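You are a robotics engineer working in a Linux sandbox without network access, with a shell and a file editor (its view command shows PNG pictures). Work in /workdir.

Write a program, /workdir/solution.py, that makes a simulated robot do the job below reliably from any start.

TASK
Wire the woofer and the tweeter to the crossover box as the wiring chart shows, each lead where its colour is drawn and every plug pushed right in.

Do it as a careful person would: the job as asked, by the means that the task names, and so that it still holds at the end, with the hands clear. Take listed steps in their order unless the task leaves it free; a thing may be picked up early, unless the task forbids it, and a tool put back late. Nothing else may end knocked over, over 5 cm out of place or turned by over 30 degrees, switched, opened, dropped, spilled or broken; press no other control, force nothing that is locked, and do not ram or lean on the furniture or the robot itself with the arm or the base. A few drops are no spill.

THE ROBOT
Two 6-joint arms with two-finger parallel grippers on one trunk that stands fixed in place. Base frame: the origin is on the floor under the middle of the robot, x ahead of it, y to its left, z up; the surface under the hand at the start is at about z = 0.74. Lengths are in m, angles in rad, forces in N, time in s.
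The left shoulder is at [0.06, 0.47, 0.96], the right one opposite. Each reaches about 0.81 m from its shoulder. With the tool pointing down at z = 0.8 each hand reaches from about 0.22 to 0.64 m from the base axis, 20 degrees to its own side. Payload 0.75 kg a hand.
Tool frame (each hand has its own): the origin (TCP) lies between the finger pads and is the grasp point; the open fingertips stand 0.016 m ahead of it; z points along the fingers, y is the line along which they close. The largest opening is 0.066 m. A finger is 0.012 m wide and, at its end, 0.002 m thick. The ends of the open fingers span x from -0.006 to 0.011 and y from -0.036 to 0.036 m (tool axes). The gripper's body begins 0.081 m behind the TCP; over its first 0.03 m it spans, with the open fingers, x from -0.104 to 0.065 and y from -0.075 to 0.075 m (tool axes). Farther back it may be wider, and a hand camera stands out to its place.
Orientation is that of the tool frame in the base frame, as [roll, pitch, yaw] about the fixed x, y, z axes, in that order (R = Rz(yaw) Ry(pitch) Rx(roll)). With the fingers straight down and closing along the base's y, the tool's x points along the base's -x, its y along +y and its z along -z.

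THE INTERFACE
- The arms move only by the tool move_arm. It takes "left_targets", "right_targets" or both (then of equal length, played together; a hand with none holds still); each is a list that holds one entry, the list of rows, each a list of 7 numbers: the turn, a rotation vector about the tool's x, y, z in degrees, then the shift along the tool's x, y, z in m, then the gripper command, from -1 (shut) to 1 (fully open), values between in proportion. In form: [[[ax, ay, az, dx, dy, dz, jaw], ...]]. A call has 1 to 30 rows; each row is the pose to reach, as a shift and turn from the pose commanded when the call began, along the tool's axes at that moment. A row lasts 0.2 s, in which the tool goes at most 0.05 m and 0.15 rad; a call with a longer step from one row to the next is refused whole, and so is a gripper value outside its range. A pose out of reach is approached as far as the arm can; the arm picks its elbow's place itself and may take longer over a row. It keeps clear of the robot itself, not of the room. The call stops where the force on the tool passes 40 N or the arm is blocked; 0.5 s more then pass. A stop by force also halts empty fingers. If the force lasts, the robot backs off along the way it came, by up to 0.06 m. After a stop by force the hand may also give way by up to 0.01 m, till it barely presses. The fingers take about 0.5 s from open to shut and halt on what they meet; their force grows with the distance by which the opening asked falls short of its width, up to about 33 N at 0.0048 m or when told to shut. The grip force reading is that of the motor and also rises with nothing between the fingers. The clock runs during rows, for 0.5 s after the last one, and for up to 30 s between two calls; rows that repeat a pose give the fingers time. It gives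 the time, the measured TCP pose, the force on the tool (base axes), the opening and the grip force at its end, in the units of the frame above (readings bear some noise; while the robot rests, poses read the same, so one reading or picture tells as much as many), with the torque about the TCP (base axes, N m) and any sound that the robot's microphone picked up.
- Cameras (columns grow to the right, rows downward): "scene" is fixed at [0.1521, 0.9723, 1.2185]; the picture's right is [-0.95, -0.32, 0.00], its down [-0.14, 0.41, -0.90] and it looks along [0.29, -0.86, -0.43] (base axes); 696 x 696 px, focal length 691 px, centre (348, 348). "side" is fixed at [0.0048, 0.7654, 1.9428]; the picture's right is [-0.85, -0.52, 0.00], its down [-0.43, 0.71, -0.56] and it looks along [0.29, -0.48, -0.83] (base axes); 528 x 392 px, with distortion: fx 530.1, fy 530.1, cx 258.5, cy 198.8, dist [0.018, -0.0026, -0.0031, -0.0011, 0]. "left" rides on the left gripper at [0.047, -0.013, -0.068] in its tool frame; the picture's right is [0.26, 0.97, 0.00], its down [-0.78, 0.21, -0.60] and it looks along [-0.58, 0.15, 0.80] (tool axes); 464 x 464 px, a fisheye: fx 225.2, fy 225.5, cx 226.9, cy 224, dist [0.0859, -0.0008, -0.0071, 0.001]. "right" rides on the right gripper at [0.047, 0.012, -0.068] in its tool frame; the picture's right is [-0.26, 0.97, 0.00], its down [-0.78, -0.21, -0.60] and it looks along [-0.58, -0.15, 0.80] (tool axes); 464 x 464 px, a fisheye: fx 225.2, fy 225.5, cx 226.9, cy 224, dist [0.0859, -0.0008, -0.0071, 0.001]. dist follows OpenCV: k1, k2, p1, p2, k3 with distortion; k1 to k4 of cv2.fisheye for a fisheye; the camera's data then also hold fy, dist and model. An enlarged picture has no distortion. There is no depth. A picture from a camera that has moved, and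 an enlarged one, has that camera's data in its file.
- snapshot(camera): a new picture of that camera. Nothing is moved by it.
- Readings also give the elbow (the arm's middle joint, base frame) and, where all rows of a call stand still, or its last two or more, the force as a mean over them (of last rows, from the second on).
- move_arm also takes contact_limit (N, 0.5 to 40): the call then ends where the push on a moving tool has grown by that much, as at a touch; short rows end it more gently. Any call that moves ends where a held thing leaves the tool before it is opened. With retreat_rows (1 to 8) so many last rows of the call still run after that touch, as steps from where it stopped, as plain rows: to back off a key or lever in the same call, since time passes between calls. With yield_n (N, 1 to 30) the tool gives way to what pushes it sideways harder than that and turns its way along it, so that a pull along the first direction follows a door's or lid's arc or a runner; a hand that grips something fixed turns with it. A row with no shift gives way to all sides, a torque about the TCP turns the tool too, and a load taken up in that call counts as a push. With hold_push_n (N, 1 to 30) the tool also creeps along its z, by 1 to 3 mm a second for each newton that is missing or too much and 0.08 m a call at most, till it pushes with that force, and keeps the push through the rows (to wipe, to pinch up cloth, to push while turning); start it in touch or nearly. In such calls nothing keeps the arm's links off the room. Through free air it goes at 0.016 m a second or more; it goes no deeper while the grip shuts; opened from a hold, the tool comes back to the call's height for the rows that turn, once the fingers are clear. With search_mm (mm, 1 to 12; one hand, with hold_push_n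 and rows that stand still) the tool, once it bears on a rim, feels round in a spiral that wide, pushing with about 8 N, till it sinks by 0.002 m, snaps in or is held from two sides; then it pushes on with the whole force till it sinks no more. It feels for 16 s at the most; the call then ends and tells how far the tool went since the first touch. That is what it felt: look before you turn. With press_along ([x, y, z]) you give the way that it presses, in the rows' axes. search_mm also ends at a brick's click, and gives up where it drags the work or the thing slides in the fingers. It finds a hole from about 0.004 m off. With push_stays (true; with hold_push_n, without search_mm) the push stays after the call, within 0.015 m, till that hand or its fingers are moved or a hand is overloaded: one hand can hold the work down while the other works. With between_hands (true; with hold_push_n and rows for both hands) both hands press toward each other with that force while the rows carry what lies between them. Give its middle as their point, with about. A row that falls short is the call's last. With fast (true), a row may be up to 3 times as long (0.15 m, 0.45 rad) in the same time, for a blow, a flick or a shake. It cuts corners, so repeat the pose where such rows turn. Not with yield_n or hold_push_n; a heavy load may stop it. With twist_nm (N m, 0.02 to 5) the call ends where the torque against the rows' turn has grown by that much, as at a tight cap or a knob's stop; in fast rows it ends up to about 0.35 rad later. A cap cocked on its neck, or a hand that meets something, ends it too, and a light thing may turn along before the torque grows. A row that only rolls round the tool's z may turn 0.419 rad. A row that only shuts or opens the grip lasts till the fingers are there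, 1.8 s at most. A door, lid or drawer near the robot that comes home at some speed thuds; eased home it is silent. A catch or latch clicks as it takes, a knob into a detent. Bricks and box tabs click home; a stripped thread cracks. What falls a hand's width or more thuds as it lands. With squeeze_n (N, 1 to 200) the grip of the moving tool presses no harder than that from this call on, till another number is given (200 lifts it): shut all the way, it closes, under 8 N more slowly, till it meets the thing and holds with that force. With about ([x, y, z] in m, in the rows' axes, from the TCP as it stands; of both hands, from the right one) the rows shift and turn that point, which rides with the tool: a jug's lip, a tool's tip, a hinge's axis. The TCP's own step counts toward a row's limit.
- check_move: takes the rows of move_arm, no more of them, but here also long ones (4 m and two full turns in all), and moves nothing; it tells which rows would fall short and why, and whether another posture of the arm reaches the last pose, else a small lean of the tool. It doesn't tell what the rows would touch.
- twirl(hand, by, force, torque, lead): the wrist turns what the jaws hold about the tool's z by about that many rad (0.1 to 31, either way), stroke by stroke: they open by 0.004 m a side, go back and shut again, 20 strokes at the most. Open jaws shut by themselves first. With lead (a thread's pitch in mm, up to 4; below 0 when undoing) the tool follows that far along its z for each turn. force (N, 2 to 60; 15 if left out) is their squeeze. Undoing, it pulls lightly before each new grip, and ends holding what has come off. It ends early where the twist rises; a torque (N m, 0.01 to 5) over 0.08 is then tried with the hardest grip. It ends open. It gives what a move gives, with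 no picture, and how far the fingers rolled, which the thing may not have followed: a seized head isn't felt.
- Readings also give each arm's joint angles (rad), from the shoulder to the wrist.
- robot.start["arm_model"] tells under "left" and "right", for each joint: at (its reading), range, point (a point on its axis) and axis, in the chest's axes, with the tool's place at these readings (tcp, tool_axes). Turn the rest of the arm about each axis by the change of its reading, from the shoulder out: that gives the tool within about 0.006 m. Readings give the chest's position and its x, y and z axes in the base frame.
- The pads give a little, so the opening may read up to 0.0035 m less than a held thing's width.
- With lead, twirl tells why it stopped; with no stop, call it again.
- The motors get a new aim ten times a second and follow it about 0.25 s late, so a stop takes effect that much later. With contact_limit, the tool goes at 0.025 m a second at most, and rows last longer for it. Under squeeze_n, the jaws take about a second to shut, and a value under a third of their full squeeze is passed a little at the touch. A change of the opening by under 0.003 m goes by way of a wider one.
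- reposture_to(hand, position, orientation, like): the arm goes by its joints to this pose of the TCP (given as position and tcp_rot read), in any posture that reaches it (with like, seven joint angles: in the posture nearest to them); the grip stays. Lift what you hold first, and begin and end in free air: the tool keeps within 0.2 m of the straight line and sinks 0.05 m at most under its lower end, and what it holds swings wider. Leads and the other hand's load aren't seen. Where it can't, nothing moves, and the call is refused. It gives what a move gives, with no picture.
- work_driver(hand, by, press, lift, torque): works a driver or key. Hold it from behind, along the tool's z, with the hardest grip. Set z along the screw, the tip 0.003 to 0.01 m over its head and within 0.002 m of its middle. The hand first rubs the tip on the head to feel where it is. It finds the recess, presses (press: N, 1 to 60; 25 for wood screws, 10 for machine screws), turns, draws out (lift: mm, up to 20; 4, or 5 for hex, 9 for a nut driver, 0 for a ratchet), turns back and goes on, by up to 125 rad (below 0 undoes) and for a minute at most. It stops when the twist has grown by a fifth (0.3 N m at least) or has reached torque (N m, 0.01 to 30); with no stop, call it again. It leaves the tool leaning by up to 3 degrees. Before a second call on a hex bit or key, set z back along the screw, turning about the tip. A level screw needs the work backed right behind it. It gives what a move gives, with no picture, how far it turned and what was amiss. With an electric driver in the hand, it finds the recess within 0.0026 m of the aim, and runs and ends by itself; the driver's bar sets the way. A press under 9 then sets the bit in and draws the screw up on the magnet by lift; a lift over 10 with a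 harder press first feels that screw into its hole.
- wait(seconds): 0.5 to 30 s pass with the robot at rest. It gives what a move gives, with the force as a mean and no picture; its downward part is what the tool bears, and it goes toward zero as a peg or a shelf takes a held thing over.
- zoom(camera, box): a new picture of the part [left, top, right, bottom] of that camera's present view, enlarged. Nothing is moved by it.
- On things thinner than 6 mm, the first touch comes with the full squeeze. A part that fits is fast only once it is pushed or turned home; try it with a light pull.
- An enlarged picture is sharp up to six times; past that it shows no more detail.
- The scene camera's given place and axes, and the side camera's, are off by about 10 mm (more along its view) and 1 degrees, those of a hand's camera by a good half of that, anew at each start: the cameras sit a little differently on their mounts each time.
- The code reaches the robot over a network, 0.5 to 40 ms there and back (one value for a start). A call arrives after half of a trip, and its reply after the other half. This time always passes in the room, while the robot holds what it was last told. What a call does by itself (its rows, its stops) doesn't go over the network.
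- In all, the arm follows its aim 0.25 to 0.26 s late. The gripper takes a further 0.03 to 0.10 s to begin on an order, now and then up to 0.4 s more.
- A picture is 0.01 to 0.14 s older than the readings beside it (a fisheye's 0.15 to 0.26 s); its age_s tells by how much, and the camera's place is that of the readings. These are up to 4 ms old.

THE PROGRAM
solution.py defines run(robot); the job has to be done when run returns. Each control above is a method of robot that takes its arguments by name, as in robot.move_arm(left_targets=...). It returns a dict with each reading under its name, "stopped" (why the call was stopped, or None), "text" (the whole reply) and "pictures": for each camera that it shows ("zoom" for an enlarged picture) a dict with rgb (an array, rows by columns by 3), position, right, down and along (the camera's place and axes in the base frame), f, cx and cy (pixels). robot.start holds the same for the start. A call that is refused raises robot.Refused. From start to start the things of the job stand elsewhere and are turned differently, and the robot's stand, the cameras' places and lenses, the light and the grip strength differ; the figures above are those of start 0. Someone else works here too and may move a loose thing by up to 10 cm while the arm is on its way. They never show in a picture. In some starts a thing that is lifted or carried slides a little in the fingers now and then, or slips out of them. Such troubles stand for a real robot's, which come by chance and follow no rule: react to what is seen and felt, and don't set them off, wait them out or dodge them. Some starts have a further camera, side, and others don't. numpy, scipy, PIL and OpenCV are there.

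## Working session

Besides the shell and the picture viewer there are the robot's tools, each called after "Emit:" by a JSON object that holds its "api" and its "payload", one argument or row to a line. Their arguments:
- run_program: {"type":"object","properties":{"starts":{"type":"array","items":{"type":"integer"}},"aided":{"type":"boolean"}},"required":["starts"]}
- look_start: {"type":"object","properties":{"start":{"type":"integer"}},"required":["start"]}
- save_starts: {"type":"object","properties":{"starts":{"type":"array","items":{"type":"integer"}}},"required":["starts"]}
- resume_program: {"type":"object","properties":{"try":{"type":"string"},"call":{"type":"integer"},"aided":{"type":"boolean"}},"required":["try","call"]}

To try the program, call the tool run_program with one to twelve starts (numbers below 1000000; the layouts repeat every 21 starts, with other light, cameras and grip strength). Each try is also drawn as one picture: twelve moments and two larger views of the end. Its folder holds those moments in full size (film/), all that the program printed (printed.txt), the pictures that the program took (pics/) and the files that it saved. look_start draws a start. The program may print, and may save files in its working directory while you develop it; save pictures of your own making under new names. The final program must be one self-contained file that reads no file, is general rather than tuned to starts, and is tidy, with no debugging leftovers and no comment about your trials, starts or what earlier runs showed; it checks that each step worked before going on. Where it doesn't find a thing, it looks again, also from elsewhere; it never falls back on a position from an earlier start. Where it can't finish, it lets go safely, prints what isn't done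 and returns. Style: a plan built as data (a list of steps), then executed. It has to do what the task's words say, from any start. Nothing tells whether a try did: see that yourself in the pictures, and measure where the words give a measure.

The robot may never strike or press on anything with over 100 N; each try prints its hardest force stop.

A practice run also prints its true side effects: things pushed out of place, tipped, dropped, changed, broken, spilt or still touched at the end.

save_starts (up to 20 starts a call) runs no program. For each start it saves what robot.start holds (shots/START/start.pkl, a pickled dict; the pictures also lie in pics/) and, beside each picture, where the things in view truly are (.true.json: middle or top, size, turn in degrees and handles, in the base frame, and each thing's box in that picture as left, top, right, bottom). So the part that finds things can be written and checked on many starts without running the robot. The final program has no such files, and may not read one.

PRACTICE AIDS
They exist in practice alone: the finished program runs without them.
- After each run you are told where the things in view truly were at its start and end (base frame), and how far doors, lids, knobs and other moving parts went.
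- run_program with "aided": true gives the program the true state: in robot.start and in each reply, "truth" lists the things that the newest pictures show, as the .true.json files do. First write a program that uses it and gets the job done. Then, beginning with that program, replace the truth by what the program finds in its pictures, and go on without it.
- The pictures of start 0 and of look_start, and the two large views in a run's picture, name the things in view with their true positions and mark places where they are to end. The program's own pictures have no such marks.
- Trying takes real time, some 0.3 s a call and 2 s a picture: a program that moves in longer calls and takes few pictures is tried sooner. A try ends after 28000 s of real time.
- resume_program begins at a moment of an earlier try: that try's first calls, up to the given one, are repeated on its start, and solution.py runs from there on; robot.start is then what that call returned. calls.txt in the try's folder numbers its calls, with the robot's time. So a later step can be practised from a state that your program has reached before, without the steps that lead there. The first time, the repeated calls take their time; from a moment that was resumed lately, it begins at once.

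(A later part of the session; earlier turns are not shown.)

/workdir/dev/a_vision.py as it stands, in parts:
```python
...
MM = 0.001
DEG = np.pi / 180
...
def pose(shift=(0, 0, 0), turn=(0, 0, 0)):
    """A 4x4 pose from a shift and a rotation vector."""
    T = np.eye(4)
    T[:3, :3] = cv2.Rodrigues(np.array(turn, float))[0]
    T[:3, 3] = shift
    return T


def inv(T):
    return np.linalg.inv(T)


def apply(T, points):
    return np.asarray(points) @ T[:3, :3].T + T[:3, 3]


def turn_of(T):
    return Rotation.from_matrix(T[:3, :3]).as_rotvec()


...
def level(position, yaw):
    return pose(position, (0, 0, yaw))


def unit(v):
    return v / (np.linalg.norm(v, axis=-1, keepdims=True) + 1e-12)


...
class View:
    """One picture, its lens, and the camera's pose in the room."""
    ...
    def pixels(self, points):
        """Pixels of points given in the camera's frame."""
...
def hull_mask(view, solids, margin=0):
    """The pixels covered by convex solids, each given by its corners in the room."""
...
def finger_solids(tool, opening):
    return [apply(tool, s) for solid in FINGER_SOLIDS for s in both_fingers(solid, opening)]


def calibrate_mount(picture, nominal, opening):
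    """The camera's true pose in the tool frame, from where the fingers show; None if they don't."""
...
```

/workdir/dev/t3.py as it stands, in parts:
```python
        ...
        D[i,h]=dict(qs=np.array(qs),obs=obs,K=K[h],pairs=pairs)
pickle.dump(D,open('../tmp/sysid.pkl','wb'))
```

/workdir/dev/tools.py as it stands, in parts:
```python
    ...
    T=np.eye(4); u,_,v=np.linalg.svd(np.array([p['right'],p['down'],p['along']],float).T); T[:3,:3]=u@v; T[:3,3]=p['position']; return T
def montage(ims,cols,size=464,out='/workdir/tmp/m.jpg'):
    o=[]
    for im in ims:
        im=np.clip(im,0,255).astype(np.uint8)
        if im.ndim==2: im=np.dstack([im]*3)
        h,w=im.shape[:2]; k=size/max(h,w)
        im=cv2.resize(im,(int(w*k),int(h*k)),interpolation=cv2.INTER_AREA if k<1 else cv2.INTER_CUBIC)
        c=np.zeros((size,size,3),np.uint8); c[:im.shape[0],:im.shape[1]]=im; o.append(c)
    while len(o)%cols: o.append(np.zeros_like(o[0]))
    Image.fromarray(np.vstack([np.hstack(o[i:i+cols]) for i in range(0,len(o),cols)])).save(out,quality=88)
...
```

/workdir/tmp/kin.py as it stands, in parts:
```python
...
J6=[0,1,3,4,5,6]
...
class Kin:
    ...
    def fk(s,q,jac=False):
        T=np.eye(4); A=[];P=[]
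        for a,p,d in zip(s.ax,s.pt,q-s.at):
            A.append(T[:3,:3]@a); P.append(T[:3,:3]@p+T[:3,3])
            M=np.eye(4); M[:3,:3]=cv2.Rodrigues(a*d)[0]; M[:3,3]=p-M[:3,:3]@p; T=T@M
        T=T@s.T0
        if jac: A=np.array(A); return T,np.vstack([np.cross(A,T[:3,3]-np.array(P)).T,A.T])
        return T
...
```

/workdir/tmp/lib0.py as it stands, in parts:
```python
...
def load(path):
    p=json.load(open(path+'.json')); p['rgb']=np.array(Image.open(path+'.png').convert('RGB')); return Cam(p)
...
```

```bash
cd /workdir/dev; python3 -c "
import pickle
for i in (9,0,5):
  L=pickle.load(open(f'../runs/005_start{i}/log.pkl','rb'))
  print([e['pic'].get('age_s') for e in L if e['kind']=='pic'][:26])
"
cat > t5.py <<'E'
from tools import *
from a_vision import *
sys.path.insert(0,'/workdir/tmp')
from kin import Kin,J6
D=pickle.load(open('../tmp/sysid.pkl','rb'))
def links(qs,b):
    x=qs[0].copy(); out=[x]
    for q in qs[1:]:
        x=np.clip(x,q-b,q+b); out.append(x)
    return np.array(out)
for key,d in D.items():
  for useb in (0,1):
    qs=d['qs']
    obs=[o for o in d['obs'] if o['zoom'] and np.abs(qs[o['n']]-qs[o['n']-1])[:3].max()<0.2]
    js=sorted({o['j'] for o in obs})
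    def res(p,show=False):
        de,b,al=p[:6],p[6:12]*useb,p[12]; Q=links(qs,np.abs(b)); r=[]; p=np.r_[p[:12],p[13:]]
        for o in obs:
            n=o['n']; T=d['K'].fk(Q[n]+de-al*(qs[n]-qs[n-1])); k=js.index(o['j']); P=d['pairs'][o['j']]@pose(p[12+6*k:15+6*k],p[15+6*k:18+6*k])
            E=inv(P)@T@o['rel']
            r.append(np.r_[E[:3,3]/.0005,turn_of(E)/(np.array([.15,.5,.3])*DEG)])
        if show: return np.array(r)
        return np.r_[np.ravel(r),de/.05,(p[6:12]-.004)/.01,p[12:]/np.tile([.002]*3+[.5*DEG]*3,len(js))]
    s=least_squares(res,np.r_[np.zeros(6),np.full(6,.004),.1,np.zeros(6*len(js))],x_scale=.01)
    r=res(s.x,True)*[.5,.5,.5,.15,.5,.3]
    print(key,len(obs),'delta',s.x[:6]*1000,'play',s.x[6:12]*1000*useb,'alpha %.2f'%s.x[12],'rms',r.std(0))
E
python3 t5.py
```

```text
[0.187, 0.198, 0.188, 0.179, 0.17, 0.194, 0.195, 0.185, 0.175, 0.178, 0.181, 0.189, 0.19, 0.171, 0.17, 0.185, 0.174, 0.175, 0.175, 0.166, 0.169, 0.168, 0.191, 0.201, 0.192, 0.183]
[0.224, 0.227, 0.23, 0.2, 0.203, 0.206, 0.21, 0.203, 0.216, 0.205, 0.206, 0.22, 0.223, 0.226, 0.229, 0.233, 0.202, 0.206, 0.21, 0.214, 0.226, 0.202, 0.175, 0.188, 0.191, 0.171]
[0.169, 0.193, 0.193, 0.173, 0.174, 0.188, 0.169, 0.192, 0.183, 0.167, 0.191, 0.177, 0.178, 0.169, 0.193, 0.173, 0.187, 0.177, 0.168, 0.191, 0.175, 0.18, 0.194, 0.184, 0.185, 0.209]
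(9, 'left') 15 delta [ 19.54 -13.87  20.13 -24.18 -31.85  44.58] play [0. 0. 0. 0. 0. 0.] alpha 0.12 rms [0.64 0.61 1.68 0.15 0.16 0.1 ]
(9, 'left') 15 delta [ 19.51 -14.46  28.05 -24.63 -45.48  48.31] play [ 0.77  3.8   0.87 -0.    0.   -0.06] alpha 0.13 rms [0.53 0.36 1.26 0.1  0.14 0.11]
(9, 'right') 18 delta [ -4.61   4.11  -8.62  13.97  16.26 -37.77] play [0. 0. 0. 0. 0. 0.] alpha 0.15 rms [0.59 0.7  0.67 0.16 0.11 0.2 ]
(9, 'right') 18 delta [ -4.87   4.    -8.29  14.34  15.76 -39.86] play [ 1.53 -0.    0.48  1.9   0.63  2.62] alpha 0.14 rms [0.5  0.6  0.7  0.15 0.11 0.18]
(0, 'left') 18 delta [-20.16   5.87  -8.05  29.64  26.35  -3.14] play [0. 0. 0. 0. 0. 0.] alpha 0.39 rms [0.87 0.84 0.99 0.14 0.2  0.29]
(0, 'left') 18 delta [-19.86   4.87  -6.55  29.08  27.73  -4.42] play [ 1.07  2.26  0.57  1.27 -0.14 -0.  ] alpha 0.38 rms [0.79 0.68 0.84 0.13 0.21 0.24]
(0, 'right') 16 delta [ 16.03  15.15 -23.47 -60.36  41.81  38.12] play [0. 0. 0. 0. 0. 0.] alpha 0.11 rms [1.08 0.7  1.4  0.22 0.16 0.19]
(0, 'right') 16 delta [ 16.57  17.05 -26.04 -56.51  41.41  42.97] play [ 1.01  2.23  0.66 -0.    0.    0.39] alpha 0.14 rms [0.84 0.63 1.16 0.17 0.15 0.21]
(5, 'left') 16 delta [ -4.57 -21.76  25.3   78.95 -57.32  11.14] play [0. 0. 0. 0. 0. 0.] alpha 0.24 rms [1.18 0.77 1.03 0.11 0.15 0.26]
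(5, 'left') 16 delta [ -3.65 -21.29  27.01  75.89 -61.67  15.37] play [ 0.8   0.87 -0.    3.04  0.    0.  ] alpha 0.26 rms [1.19 0.67 0.84 0.13 0.13 0.22]
(5, 'right') 15 delta [-2.14  3.36 -4.83 -6.27 13.15 48.47] play [0. 0. 0. 0. 0. 0.] alpha 0.24 rms [0.83 0.93 0.85 0.16 0.19 0.21]
(5, 'right') 15 delta [-2.68  3.01 -3.18 -3.94  9.06 46.64] play [ 2.38  0.89  0.03  1.95 -0.39  2.74] alpha 0.24 rms [0.67 0.64 0.8  0.17 0.18 0.19]
```

```bash
cd /workdir/dev; python3 - <<'E'
import pickle,numpy as np
np.set_printoptions(linewidth=200,suppress=True,precision=2)
for i in range(21):
    st=pickle.load(open(f'../shots/{i}/start.pkl','rb'))
    print(i,np.array(st['left_position']),np.array(st['left_tcp_rot']),np.array(st['right_position']),np.array(st['right_tcp_rot']),np.array(st['chest position']),np.array(st['chest axes'][0])*100)
E
cd ..; python3 tmp/kin.py 005_start5 | sed -n 4,30p | cut -c1-220
```

```text
0 [0.43 0.38 1.06] [ 3.14 -0.01  3.14] [ 0.35 -0.02  0.98] [-3.13 -0.01 -3.14] [ 0.   -0.    0.96] [100.     0.04   0.  ]
1 [0.38 0.16 0.99] [ 3.13 -0.01  3.14] [ 0.32 -0.15  1.02] [-3.13 -0.01 -3.14] [-0.   -0.    0.96] [100.   0.   0.]
2 [0.39 0.36 1.11] [ 3.14 -0.01  3.14] [ 0.35 -0.05  1.02] [-3.13 -0.01 -3.14] [-0.    0.    0.96] [100.   0.   0.]
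3 [0.34 0.08 0.99] [ 3.13 -0.01  3.14] [ 0.3  -0.19  1.08] [-3.13 -0.01 -3.14] [-0.    0.    0.96] [100.   0.   0.]
4 [0.31 0.16 1.1 ] [ 3.13 -0.01 -3.14] [ 0.34 -0.11  1.04] [-3.13 -0.01 -3.14] [ 0.   -0.    0.96] [100.   0.   0.]
5 [0.28 0.08 1.05] [ 3.13 -0.01 -3.14] [ 0.36 -0.21  1.05] [-3.13 -0.01 -3.14] [ 0.   -0.    0.96] [100.   0.   0.]
6 [0.4  0.39 1.03] [ 3.14 -0.01  3.14] [ 0.35 -0.06  0.99] [-3.13 -0.01  3.14] [-0.   -0.    0.96] [100.   0.   0.]
7 [0.33 0.26 1.11] [ 3.13 -0.01  3.14] [ 0.34 -0.09  1.02] [-3.13 -0.01 -3.14] [-0.    0.    0.96] [100.   0.   0.]
8 [0.38 0.31 1.02] [ 3.14 -0.01  3.14] [ 0.35 -0.03  0.99] [-3.13 -0.01 -3.14] [-0.    0.    0.96] [100.   0.   0.]
9 [0.35 0.07 0.99] [ 3.13 -0.01  3.14] [ 0.36 -0.22  1.06] [-3.13 -0.01 -3.14] [-0.    0.    0.96] [100.   0.   0.]
10 [0.27 0.1  1.07] [ 3.13 -0.01  3.14] [ 0.26 -0.13  1.1 ] [-3.13 -0.01 -3.14] [ 0.   -0.    0.96] [100.   0.   0.]
11 [0.31 0.17 1.06] [ 3.13 -0.01  3.14] [ 0.28 -0.06  1.07] [-3.13 -0.01 -3.14] [0.   0.   0.96] [100.   0.   0.]
12 [0.27 0.11 1.06] [ 3.13 -0.01  3.14] [ 0.26 -0.12  1.09] [-3.13 -0.    3.14] [-0.   -0.    0.96] [100.   0.   0.]
13 [0.31 0.17 1.07] [ 3.13 -0.01  3.14] [ 0.28 -0.09  1.07] [-3.13 -0.01 -3.14] [-0.   -0.    0.96] [100.   0.   0.]
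14 [0.34 0.25 1.05] [ 3.13 -0.01  3.14] [ 0.35 -0.07  0.99] [-3.13 -0.01 -3.14] [-0.   -0.    0.96] [100.   0.   0.]
15 [0.34 0.09 0.99] [ 3.13 -0.01  3.14] [ 0.31 -0.17  1.09] [-3.13 -0.01 -3.14] [0.   0.   0.96] [100.   0.   0.]
16 [0.28 0.08 1.07] [ 3.13 -0.01  3.14] [ 0.37 -0.2   1.01] [-3.13 -0.01 -3.14] [-0.    0.    0.96] [100.   0.   0.]
17 [0.36 0.21 1.02] [ 3.13 -0.01  3.14] [ 0.33 -0.12  0.99] [-3.13 -0.01 -3.14] [-0.   -0.    0.96] [100.     0.04   0.  ]
18 [0.35 0.23 1.01] [ 3.13 -0.01 -3.14] [ 0.35 -0.06  1.01] [-3.13 -0.01 -3.14] [ 0.   -0.    0.96] [100.   0.   0.]
19 [0.32 0.15 1.05] [ 3.13 -0.01  3.14] [ 0.36 -0.21  1.05] [-3.13 -0.01  3.14] [0.   0.   0.96] [100.   0.   0.]
20 [0.34 0.1  0.99] [ 3.13 -0.01  3.14] [ 0.27 -0.12  1.08] [-3.13 -0.01 -3.14] [0.   0.   0.96] [100.   0.   0.]
l fkerr [ 0.   0.1 -0.2] lag [  2.2  20.4 -13.5 -15.6  -0.6   7.3] dq [ -97.  277.  -79.  -61. -212.   -3.] err [-2.6  1.7  4.5] [-2.3, 2.4, 0.6]
l fkerr [0.5 0.4 0.2] lag [  1.8  18.    3.6 -25.1   5.2  21.7] dq [  0.  18.   4. -84. -13.  54.] err [ 2.5 -4.   7.7] [1.1, -0.4, 2.8]
l fkerr [-0.2  0.1 -0.3] lag [-2.8  7.6 -8.5 -0.3 -1.7  3. ] dq [ -30.    1.  -32.  176.    0. -162.] err [-2.9  0.9  0.7] [-3.0, 0.5, 0.8]
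l fkerr [ 0.5  0.3 -0.1] lag [  5.   -9.6  21.4 -39.4 -14.8  30.8] dq [  30.   -1.   51. -162.  -36.  171.] err [ 2.9 -1.9 -0.4] [2.8, -1.0, -0.3]
l fkerr [-0.1  0.4 -0.4] lag [ -2.3 -18.1  -2.4  -5.5   5.    0.3] dq [ 27.   0. -26.  65.  54.   9.] err [-3.5  1.1 -8.3] [-1.3, 1.3, -2.5]
l fkerr [ 0.4 -0.3 -0.3] lag [ -7.2   3.3   0.1 -18.8  -5.4   9.2] dq [-40.   0.  -7. -39. -32.  -4.] err [-3.  -3.1  0.4] [-2.4, 2.0, 1.3]
l fkerr [ 0.1 -0.3 -0.1] lag [ 3.   9.8 -6.  -9.2 12.8  5.7] dq [ 40.  14. -54.  37.  91. -16.] err [ 0.5 -1.4  2.5] [-3.4, 3.5, 0.6]
l fkerr [-0.1 -0.4 -0.1] lag [ -6.  -29.1  18.5  -6.9 -12.    6.1] dq [-17.  -6.  77.  38. -92. -35.] err [-1.1 -2.6 -7.9] [3.3, -3.1, -3.1]
l fkerr [0.5 0.2 0.1] lag [  0.4  -9.5 -15.9  -9.3  16.1   4.5] dq [  2.  -1. -42. -24.  55.   0.] err [-4.5  2.5 -7.6] [-0.6, 2.2, -1.7]
l fkerr [-0.4 -0.2 -0.4] lag [  3.  -21.    8.7 -20.4  -2.   18.5] dq [ 12. -14.  50. -98. -12. 100.] err [-1.5  0.  -7.4] [2.7, -3.5, -2.1]
l fkerr [-0.1 -0.3 -0. ] lag [  1.5   9.  -16.4   6.3  13.8 -12.6] dq [  10.    0.  -68.  115.   72. -126.] err [-1.6  1.8  0.2] [-1.8, 3.6, 0.3]
l fkerr [ 0.1  0.4 -0.6] lag [ -3.2  12.5  -5.5 -14.6  -5.5  10.8] dq [ -1.   8.  -7.  25. -14. -43.] err [-2.9 -0.4  2.7] [-3.5, 3.3, 1.4]
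l fkerr [-0.2 -0.1 -0.4] lag [  2.9 -22.5   6.5 -26.3   0.4  17. ] dq [   1.   -3.   58. -137.  -39.  144.] err [-2.6  0.3 -8.8] [3.1, -4.0, -2.5]
l fkerr [-0.2 -0.4 -0.1] lag [ -4.5   8.7 -12.7  -9.2   0.9   6.5] dq [ -38.   -2.  -14.  109.  -38. -109.] err [-4.9  0.   0.2] [-3.5, 1.7, 0.6]
l fkerr [ 0.6 -0.1 -0.1] lag [ -7.    1.5  -1.2 -10.2   0.8  -4.2] dq [ -5.   0.  -2.   7.  -2. -25.] err [-2.1 -3.   0. ] [0.1, -0.4, 0.4]
l fkerr [-0.5  0.3 -0.7] lag [  5.    5.4  -4.3 -20.3   2.8  17.1] dq [  5.   0.  -7. -11.   0.  16.] err [-1.4  1.   0.1] [-1.9, 2.4, 0.1]
l fkerr [-0.3 -0.2 -0.6] lag [  2.8   9.    7.4 -18.5  -4.6  18. ] dq [  2.   0.   0. -14. -12.  17.] err [ 1.8 -2.3  4.3] [0.5, -0.5, 2.0]
l fkerr [ 0.2 -0.4  0. ] lag [  5.6   4.8   8.  -20.6   5.9  17. ] dq [ 3.  0.  4.  0. 16.  2.] err [ 3.5 -3.4  3.6] [1.7, -0.3, -0.7]
l fkerr [ 0.1 -0.7 -0.2] lag [ -2.9   1.5  -2.2 -10.9  -1.2   4.2] dq [ -7.   0.   0.  11.   2. -26.] err [-2.1 -1.6 -0.4] [-0.4, 0.5, -0.1]
l fkerr [-0.1  0.2 -0.6] lag [  1.6  14.6  -3.2 -12.5  -5.    7. ] dq [  2.   2.  -2. -21. -13.  45.] err [-0.5  0.4  4.2] [-2.4, 1.9, 1.3]
l fkerr [ 0.7 -0.2  0.3] lag [  2.3  12.1  -6.  -15.    4.1   7.4] dq [  4.   2.  -5.  21.  13. -26.] err [ 0.  -0.5  3.6] [-2.3, 3.3, 2.2]
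l fkerr [-0.3  0.5 -0.8] lag [ -6.2  -6.9  16.2 -17.2  -8.6   7.7] dq [ 0.  0.  1. -7.  1. -2.] err [ 0.1 -4.7 -0.4] [2.2, -2.0, 0.5]
l fkerr [-0.3  0.3 -0.3] lag [  5.8   2.8  10.4 -26.   -1.6  26.9] dq [  7.   0.   7. -12. -14.  26.] err [ 2.3 -2.   2.6] [1.7, -1.4, 0.8]
l fkerr [ 0.5  0.  -0.1] lag [ -5.4   3.8  -4.4 -12.3  -0.2  11.1] dq [ -7.   0. -10.   6.  35. -17.] err [-2.9 -1.6  0.1] [-2.8, 2.5, -1.5]
l fkerr [ 0.3 -0.1 -0.1] lag [  0.1  10.9  14.6 -23.9 -14.4  15.1] dq [  1.   0.   0. -13. -28.   7.] err [ 2.8 -4.   7. ] [0.8, -0.1, 0.8]
l fkerr [ 0.  -0.4 -0.1] lag [  0.1  10.9  12.6 -23.9 -11.4  17.1] dq [ 0.  0.  2.  0. -3. -2.] err [ 2.2 -4.2  6.6] [0.2, -0.8, 1.1]
l fkerr [ 0.   0.6 -0.1] lag [  7.7 -15.6   3.3  -5.5  16.4  -0.2] dq [ 278. -384.  240. -301.  181.  466.] err [ 1.6 -1.  -4.8] [3.6, -3.4, -1.8]
```

```bash
cd /workdir/dev; cat > b_arm.py <<'E'


# ---------------------------------------------------------------- an arm

JOINTS = [0, 1, 3, 4, 5, 6]
FRICTION = np.array([4, 14, 9, 9, 7, 9]) * 1e-3
FULL_OPENING = 66 * MM
HAND_DOWN = np.diag([-1.0, 1, -1, 1])


def hand_pose(position, yaw=0.0, pitch=0.0, lean=0.0):
    """The fingers down, then pitched ahead, leant about the heading, and turned to it."""
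    return level(position, yaw) @ pose(turn=(lean, 0, 0)) @ pose(turn=(0, -pitch, 0)) @ HAND_DOWN


def shifted(T, by):
    return pose(by) @ T


def between(start, goal, pace, turn_pace):
    """Even steps from start (left out) to goal."""
    shift, turn = goal[:3, 3] - start[:3, 3], turn_of(inv(start) @ goal)
    count = max(1, int(np.ceil(max(np.linalg.norm(shift) / pace, np.linalg.norm(turn) / turn_pace))))
    return [shifted(start @ pose(turn=turn * k / count), shift * k / count) for k in range(1, count + 1)]


class Arm:
    """An arm with its camera. Poses are the tool's true ones, as far as the joints' offsets are known."""

    def __init__(self, robot, side):
        self.robot, self.side = robot, side
        self.outward = 1 if side == "left" else -1
        model, chest = robot.start["arm_model"][side], np.array(robot.start["chest position"])
        self.zero = np.array(model["at"])[JOINTS]
        self.limits = np.array(model["range"])[JOINTS]
        self.points = np.array(model["point"])[JOINTS] + chest
        self.axes = unit(np.array(model["axis"])[JOINTS])
        self.tool_zero = pose(model["tcp"] + chest, Rotation.from_matrix(np.transpose(model["tool_axes"])).as_rotvec())
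        turn = Rotation.from_euler("xyz", [-36.6, 0, 90 - 14.8 * self.outward], degrees=True)
        self.mount = pose(MM * np.array([47.4, -12.5 * self.outward, -67.5]), turn.as_rotvec())
        self.offsets = np.zeros(6)
        self.sag = np.zeros(6)
        self.friction = FRICTION.copy()
        self.heading = np.zeros(6)
        self.jaw = 1.0
        self.take(robot.start)
        self.command = self.read_pose

    def forward(self, angles):
        """The tool's pose at these joint angles, and its Jacobian."""
        T, axes, points = np.eye(4), [], []
        for axis, point, angle in zip(self.axes, self.points, angles - self.zero):
            axes.append(T[:3, :3] @ axis)
            points.append(apply(T, point))
            link = pose(turn=axis * angle)
            link[:3, 3] = point - link[:3, :3] @ point
            T = T @ link
        T = T @ self.tool_zero
        return T, np.r_[np.cross(axes, T[:3, 3] - points).T, np.transpose(axes)]

    def inverse(self, goal, angles):
        """The joint angles for a pose, sought from the given ones."""
        for _ in range(30):
            T, slope = self.forward(angles)
            miss = np.r_[goal[:3, 3] - T[:3, 3], turn_of(goal @ inv(T))]
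            if np.abs(miss).max() < 1e-5:
                break
            step = np.linalg.solve(slope.T @ slope + 1e-5 * np.eye(6), slope.T @ miss)
            angles = angles + step / max(1, np.abs(step).max() / 0.4)
        return angles

    def take(self, reply):
        self.reply = reply
        turn = Rotation.from_euler("xyz", reply[self.side + "_tcp_rot"])
        self.read_pose = pose(reply[self.side + "_position"], turn.as_rotvec())
        self.read = self.inverse(self.read_pose, np.array(reply[self.side + "_joint angles"])[JOINTS])
        self.opening = reply[self.side + "_grip_width"]

    @property
    def tool(self):
        return self.forward(self.read + self.offsets)[0]

    def send(self, commands, rest=0, **options):
        """Plays commanded poses, then rests for so many rows; False if the arm was stopped."""
        path = [self.command]
        for command in commands:
            path += between(path[-1], command, 0.045, 0.135)
        path = path[1:] + path[-1:] * rest
        for first in range(0, len(path), 30):
            steps = [inv(self.command) @ T for T in path[first:first + 30]]
            rows = [[*(turn_of(T) / DEG).tolist(), *T[:3, 3].tolist(), self.jaw] for T in steps]
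            self.take(self.robot.move_arm(**{self.side + "_targets": [rows]}, **options))
            self.command = self.command @ steps[-1]
            note("send", side=self.side, command=self.command, read=self.read, reply=self.reply, options=options, n=len(rows))  #DEV
            if self.reply["stopped"]:
                self.command, self.heading = self.read_pose, np.zeros(6)
                return False
        return True

    def orders(self, goals, pace):
        """The commands that lead through the goals, each joint led by as much as friction holds it back."""
        angles, at, commands = self.read + self.offsets, self.tool, []
        for goal in goals:
            for T in between(at, goal, pace, max(3 * pace, 0.03)):
                before, angles = angles, self.inverse(T, angles)
                self.heading = np.where(np.abs(angles - before) > 4e-4, np.sign(angles - before), self.heading)
                commands.append(self.forward(angles - self.offsets + self.sag + self.heading * self.friction)[0])
            at = goal
        return commands

    def go(self, *goals, opening=None, pace=0.03, rest=2):
        """Moves along straight lines through the goals; False if the arm was stopped."""
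        if opening is not None:
            self.jaw = float(2 * opening / FULL_OPENING - 1)
        heading, read = self.heading, self.read
        if not self.send(self.orders(goals, pace), rest):
            return False
        lag = self.inverse(self.command, self.read) - self.read
        short = (lag - self.sag) * self.heading - self.friction
        if np.abs(self.read - read).max() < 0.03:
            self.friction = np.clip(self.friction + (heading * self.heading < 0) * short / 2, 0.001, 0.025)
        self.sag = lag - self.heading * self.friction
        note("go", side=self.side, goal=goals[-1], tool=self.tool, heading=self.heading, lag=lag, friction=self.friction, want=self.inverse(goals[-1], self.read + self.offsets) - self.offsets, read=self.read)  #DEV
        return True

    def settle(self, goal, point, within, tries=6):
        """Creeps to the goal till a point of the tool is that near to its place."""
        for _ in range(tries):
            if np.linalg.norm(apply(goal, point) - apply(self.tool, point)) < within:
                return True
            self.go(goal, pace=0.003, rest=1)
        return False

    def picture(self, box=None):
        if box is None:
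            return self.robot.snapshot(camera=self.side)["pictures"][self.side]
        return self.robot.zoom(camera=self.side, box=[int(b) for b in box])["pictures"]["zoom"]

    def look(self, box=None):
        """A new view from the hand's camera, with the fingers marked as hiding their pixels."""
        view = View(self.picture(box), self.tool @ self.mount)
        view.hidden = hull_mask(view, finger_solids(self.tool, self.opening), 1)
        note("look", side=self.side, view=view, tool=self.tool, read=self.read, opening=self.opening, mount=self.mount, offsets=self.offsets)  #DEV
        return view
E
cat > z_dev.py <<'E'

#DEV-BEGIN
import pickle, traceback, copy
np.set_printoptions(linewidth=200, suppress=True, precision=1)
LOG = []
LAST = {}


def note(kind, **what):
    if "reply" in what:
        what["reply"] = {k: v for k, v in what["reply"].items() if k not in ("pictures", "truth", "arm_model")}
    if "view" in what:
        what.pop("view")
        what.update(pic=LAST["pic"], truth=LAST["truth"])
    LOG.append(dict(kind=kind, call=LAST.get("n", 0), **copy.deepcopy(what)))


class Spy:
    def __init__(self, robot):
        self.r, self.start, self.Refused = robot, robot.start, robot.Refused

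    def __getattr__(self, name):
        def call(**kw):
            reply = getattr(self.r, name)(**kw)
            LAST["n"] = LAST.get("n", 0) + 1
            if reply.get("pictures"):
                pic = dict(list(reply["pictures"].values())[0])
                pic["rgb"] = cv2.imencode(".png", pic["rgb"])[1]
                LAST.update(pic=pic, truth=reply.get("truth"))
            return reply
        return call


_run = run


def run(robot):
    note("start", start={k: v for k, v in robot.start.items() if k != "pictures"})
    try:
        _run(Spy(robot))
    except Exception:
        print(traceback.format_exc())
    pickle.dump(LOG, open("log.pkl", "wb"))
#DEV-END
E
cat > x_exp1.py <<'E'


def run(robot):
    arms = [Arm(robot, s) for s in ("left", "right")]
    truth = {t["name"]: t for t in robot.snapshot(camera="scene")["truth"] + robot.start["truth"]}
    for a in arms:
        a.mount = calibrate_mount(robot.start["pictures"][a.side], a.mount, a.opening)
        a.go(hand_pose((0.32, a.outward * 0.42, 0.97), 0, 15 * DEG))
    for a in arms:
        for y, z, p in ((0.42, 0.95, 15), (0.25, 0.94, 20), (0.08, 0.94, 25)):
            a.go(hand_pose((0.33, a.outward * y, z), 0, p * DEG))
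            a.look()
            a.look((70, 0, 390, 320))
        names = (("woofer test box", 0), ("crossover box", 0.065), ("crossover box", -0.065), ("tweeter test box", 0))
        for k, (name, dy) in enumerate(names[::a.outward][:3][::-1]):
            c = np.array(truth[name]["centre"]) + [-0.075, dy, 0]
            if abs(c[1] - a.outward * 0.47) > 0.5:
                continue
            lean = -a.outward * 15 * DEG * (k < 2)
            base = hand_pose([c[0] - 0.07, c[1], 0.82], 0, 20 * DEG, lean)
            a.go(shifted(base, (-0.04, 0, 0.05)), base)
            a.look((100, 110, 360, 370))
            if k > 0:
                for d in ((0.02, 0, -0.03), (0.0, 0.005, 0), (0.01, -0.01, 0.02), (0.025, 0, -0.02)):
                    goal = shifted(base, d)
                    a.go(goal, pace=0.01)
                    a.settle(goal, (-0.03, 0, 0.02), 0.0004)
                    a.send([], 1)
                    a.look((100, 110, 360, 370))
            a.go(shifted(base, (-0.04, 0, 0.05)))
        a.go(hand_pose((0.32, a.outward * 0.42, 0.97), 0, 15 * DEG))
E
cat > build.sh <<'E'
#!/bin/bash
cd /workdir/dev; cat "$@" z_dev.py > ../solution.py; python3 -c "import ast;ast.parse(open('../solution.py').read())"
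E
chmod +x build.sh; ./build.sh a_vision.py b_arm.py x_exp1.py; wc -l ../solution.py
```

```text
580 ../solution.py
```

Emit:
{"api": "run_program", "payload": {
  "starts": [1,8,16],
  "aided": true
}}

```text
start 1: the program ran to its end; ended at 163 s after 168 calls; force stops 0; side effects: none; picture: runs/006_start1/film.png
truly, at the start (base frame, m): red test lead middle [0.306, 0.187, 0.743]; red plug middle [0.399, 0.24, 0.746], turned -81.0 degrees; red plug middle [0.427, 0.166, 0.746], turned -85.0 degrees; black test lead middle [0.311, 0.172, 0.744]; black plug middle [0.423, 0.202, 0.746], turned -98.0 degrees; black plug middle [0.413, 0.121, 0.746], turned -95.0 degrees; yellow test lead middle [0.301, -0.121, 0.743]; yellow plug middle [0.391, -0.049, 0.746], turned -72.0 degrees; yellow plug middle [0.416, -0.125, 0.746], turned -72.0 degrees; blue test lead middle [0.283, -0.309, 0.743]; blue plug middle [0.364, -0.227, 0.746], turned -65.0 degrees; blue plug middle [0.397, -0.3, 0.746], turned -65.0 degrees; woofer test box middle [0.548, 0.227, 0.784], turned -92.0 degrees; crossover box middle [0.546, -0.009, 0.782], turned -89.0 degrees; tweeter test box middle [0.532, -0.274, 0.784], turned -94.0 degrees
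truly, at the end (base frame, m): red test lead middle [0.306, 0.187, 0.743]; red plug middle [0.399, 0.24, 0.746], turned -81.0 degrees; red plug middle [0.427, 0.166, 0.746], turned -85.0 degrees; black test lead middle [0.311, 0.172, 0.744]; black plug middle [0.423, 0.202, 0.746], turned -98.0 degrees; black plug middle [0.413, 0.121, 0.746], turned -95.0 degrees; yellow test lead middle [0.301, -0.121, 0.743]; yellow plug middle [0.391, -0.049, 0.746], turned -72.0 degrees; yellow plug middle [0.416, -0.125, 0.746], turned -72.0 degrees; blue test lead middle [0.283, -0.309, 0.743]; blue plug middle [0.364, -0.227, 0.746], turned -65.0 degrees; blue plug middle [0.397, -0.3, 0.746], turned -65.0 degrees; thumb nut middle [0.31, -0.585, 0.747], turned -90.0 degrees; grey coil middle [0.39, -0.575, 0.749], turned -65.0 degrees; new diaphragm middle [0.335, 0.605, 0.748], turned -98.0 degrees; cream coil middle [0.485, -0.555, 0.753], turned -105.0 degrees

start 8: the program ran to its end; ended at 140 s after 138 calls; force stops 0; side effects: none; picture: runs/006_start8/film.png
truly, at the start (base frame, m): red test lead middle [0.257, 0.428, 0.742]; red plug middle [0.37, 0.407, 0.746], turned -121.0 degrees; red plug middle [0.328, 0.338, 0.746], turned -121.0 degrees; black test lead middle [0.279, 0.213, 0.743]; black plug middle [0.393, 0.232, 0.746], turned -101.0 degrees; black plug middle [0.378, 0.153, 0.746], turned -101.0 degrees; yellow test lead middle [0.315, 0.014, 0.743]; yellow plug middle [0.42, 0.06, 0.746], turned -87.0 degrees; yellow plug middle [0.425, -0.02, 0.746], turned -87.0 degrees; blue test lead middle [0.254, -0.055, 0.743]; blue plug middle [0.367, -0.081, 0.746], turned -121.0 degrees; blue plug middle [0.322, -0.147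, 0.746], turned -125.0 degrees; woofer test box middle [0.575, 0.39, 0.784], turned -89.0 degrees; tweeter test box middle [0.585, -0.105, 0.784], turned -88.0 degrees; crossover box middle [0.582, 0.134, 0.782], turned -94.0 degrees
truly, at the end (base frame, m): red test lead middle [0.257, 0.428, 0.742]; red plug middle [0.37, 0.407, 0.746], turned -121.0 degrees; red plug middle [0.328, 0.338, 0.746], turned -121.0 degrees; black test lead middle [0.279, 0.213, 0.743]; black plug middle [0.393, 0.232, 0.746], turned -101.0 degrees; black plug middle [0.378, 0.153, 0.746], turned -101.0 degrees; yellow test lead middle [0.315, 0.014, 0.743]; yellow plug middle [0.42, 0.06, 0.746], turned -87.0 degrees; yellow plug middle [0.425, -0.02, 0.746], turned -87.0 degrees; blue test lead middle [0.254, -0.055, 0.743]; blue plug middle [0.367, -0.081, 0.746], turned -121.0 degrees; blue plug middle [0.322, -0.147, 0.746], turned -125.0 degrees; thumb nut middle [0.36, -0.435, 0.747], turned -90.0 degrees; thumb nut middle [0.39, -0.51, 0.747], turned -90.0 degrees; grey coil middle [0.44, -0.425, 0.749], turned -65.0 degrees; thumb nut middle [0.46, -0.51, 0.747], turned -90.0 degrees

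start 16: the program ran to its end; ended at 170 s after 173 calls; force stops 0; side effects: none; picture: runs/006_start16/film.png
truly, at the start (base frame, m): red test lead middle [0.309, 0.138, 0.743]; red plug middle [0.391, 0.218, 0.746], turned -66.0 degrees; red plug middle [0.423, 0.145, 0.746], turned -66.0 degrees; black test lead middle [0.314, -0.042, 0.743]; black plug middle [0.381, 0.051, 0.746], turned -56.0 degrees; black plug middle [0.426, -0.015, 0.746], turned -56.0 degrees; yellow test lead middle [0.349, -0.208, 0.743]; yellow plug middle [0.452, -0.155, 0.746], turned -83.0 degrees; yellow plug middle [0.461, -0.234, 0.746], turned -83.0 degrees; blue test lead middle [0.324, -0.404, 0.743]; blue plug middle [0.418, -0.338, 0.746], turned -75.0 degrees; blue plug middle [0.438, -0.415, 0.746], turned -75.0 degrees; tweeter test box middle [0.584, -0.315, 0.784], turned -89.0 degrees; crossover box middle [0.585, -0.069, 0.782], turned -94.0 degrees; woofer test box middle [0.576, 0.177, 0.784], turned -92.0 degrees
truly, at the end (base frame, m): red test lead middle [0.309, 0.138, 0.743]; red plug middle [0.391, 0.218, 0.746], turned -66.0 degrees; red plug middle [0.423, 0.145, 0.746], turned -66.0 degrees; black test lead middle [0.314, -0.042, 0.743]; black plug middle [0.381, 0.051, 0.746], turned -56.0 degrees; black plug middle [0.426, -0.015, 0.746], turned -56.0 degrees; yellow test lead middle [0.349, -0.208, 0.743]; yellow plug middle [0.452, -0.155, 0.746], turned -83.0 degrees; yellow plug middle [0.461, -0.234, 0.746], turned -83.0 degrees; blue test lead middle [0.324, -0.404, 0.743]; blue plug middle [0.418, -0.338, 0.746], turned -75.0 degrees; blue plug middle [0.438, -0.415, 0.746], turned -75.0 degrees; new diaphragm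 middle [0.385, 0.555, 0.748], turned -98.0 degrees; thumb nut middle [0.36, -0.635, 0.747], turned -90.0 degrees; grey coil middle [0.44, -0.625, 0.749], turned -65.0 degrees; reject tray middle [0.525, 0.535, 0.752], turned -90.0 degrees
```

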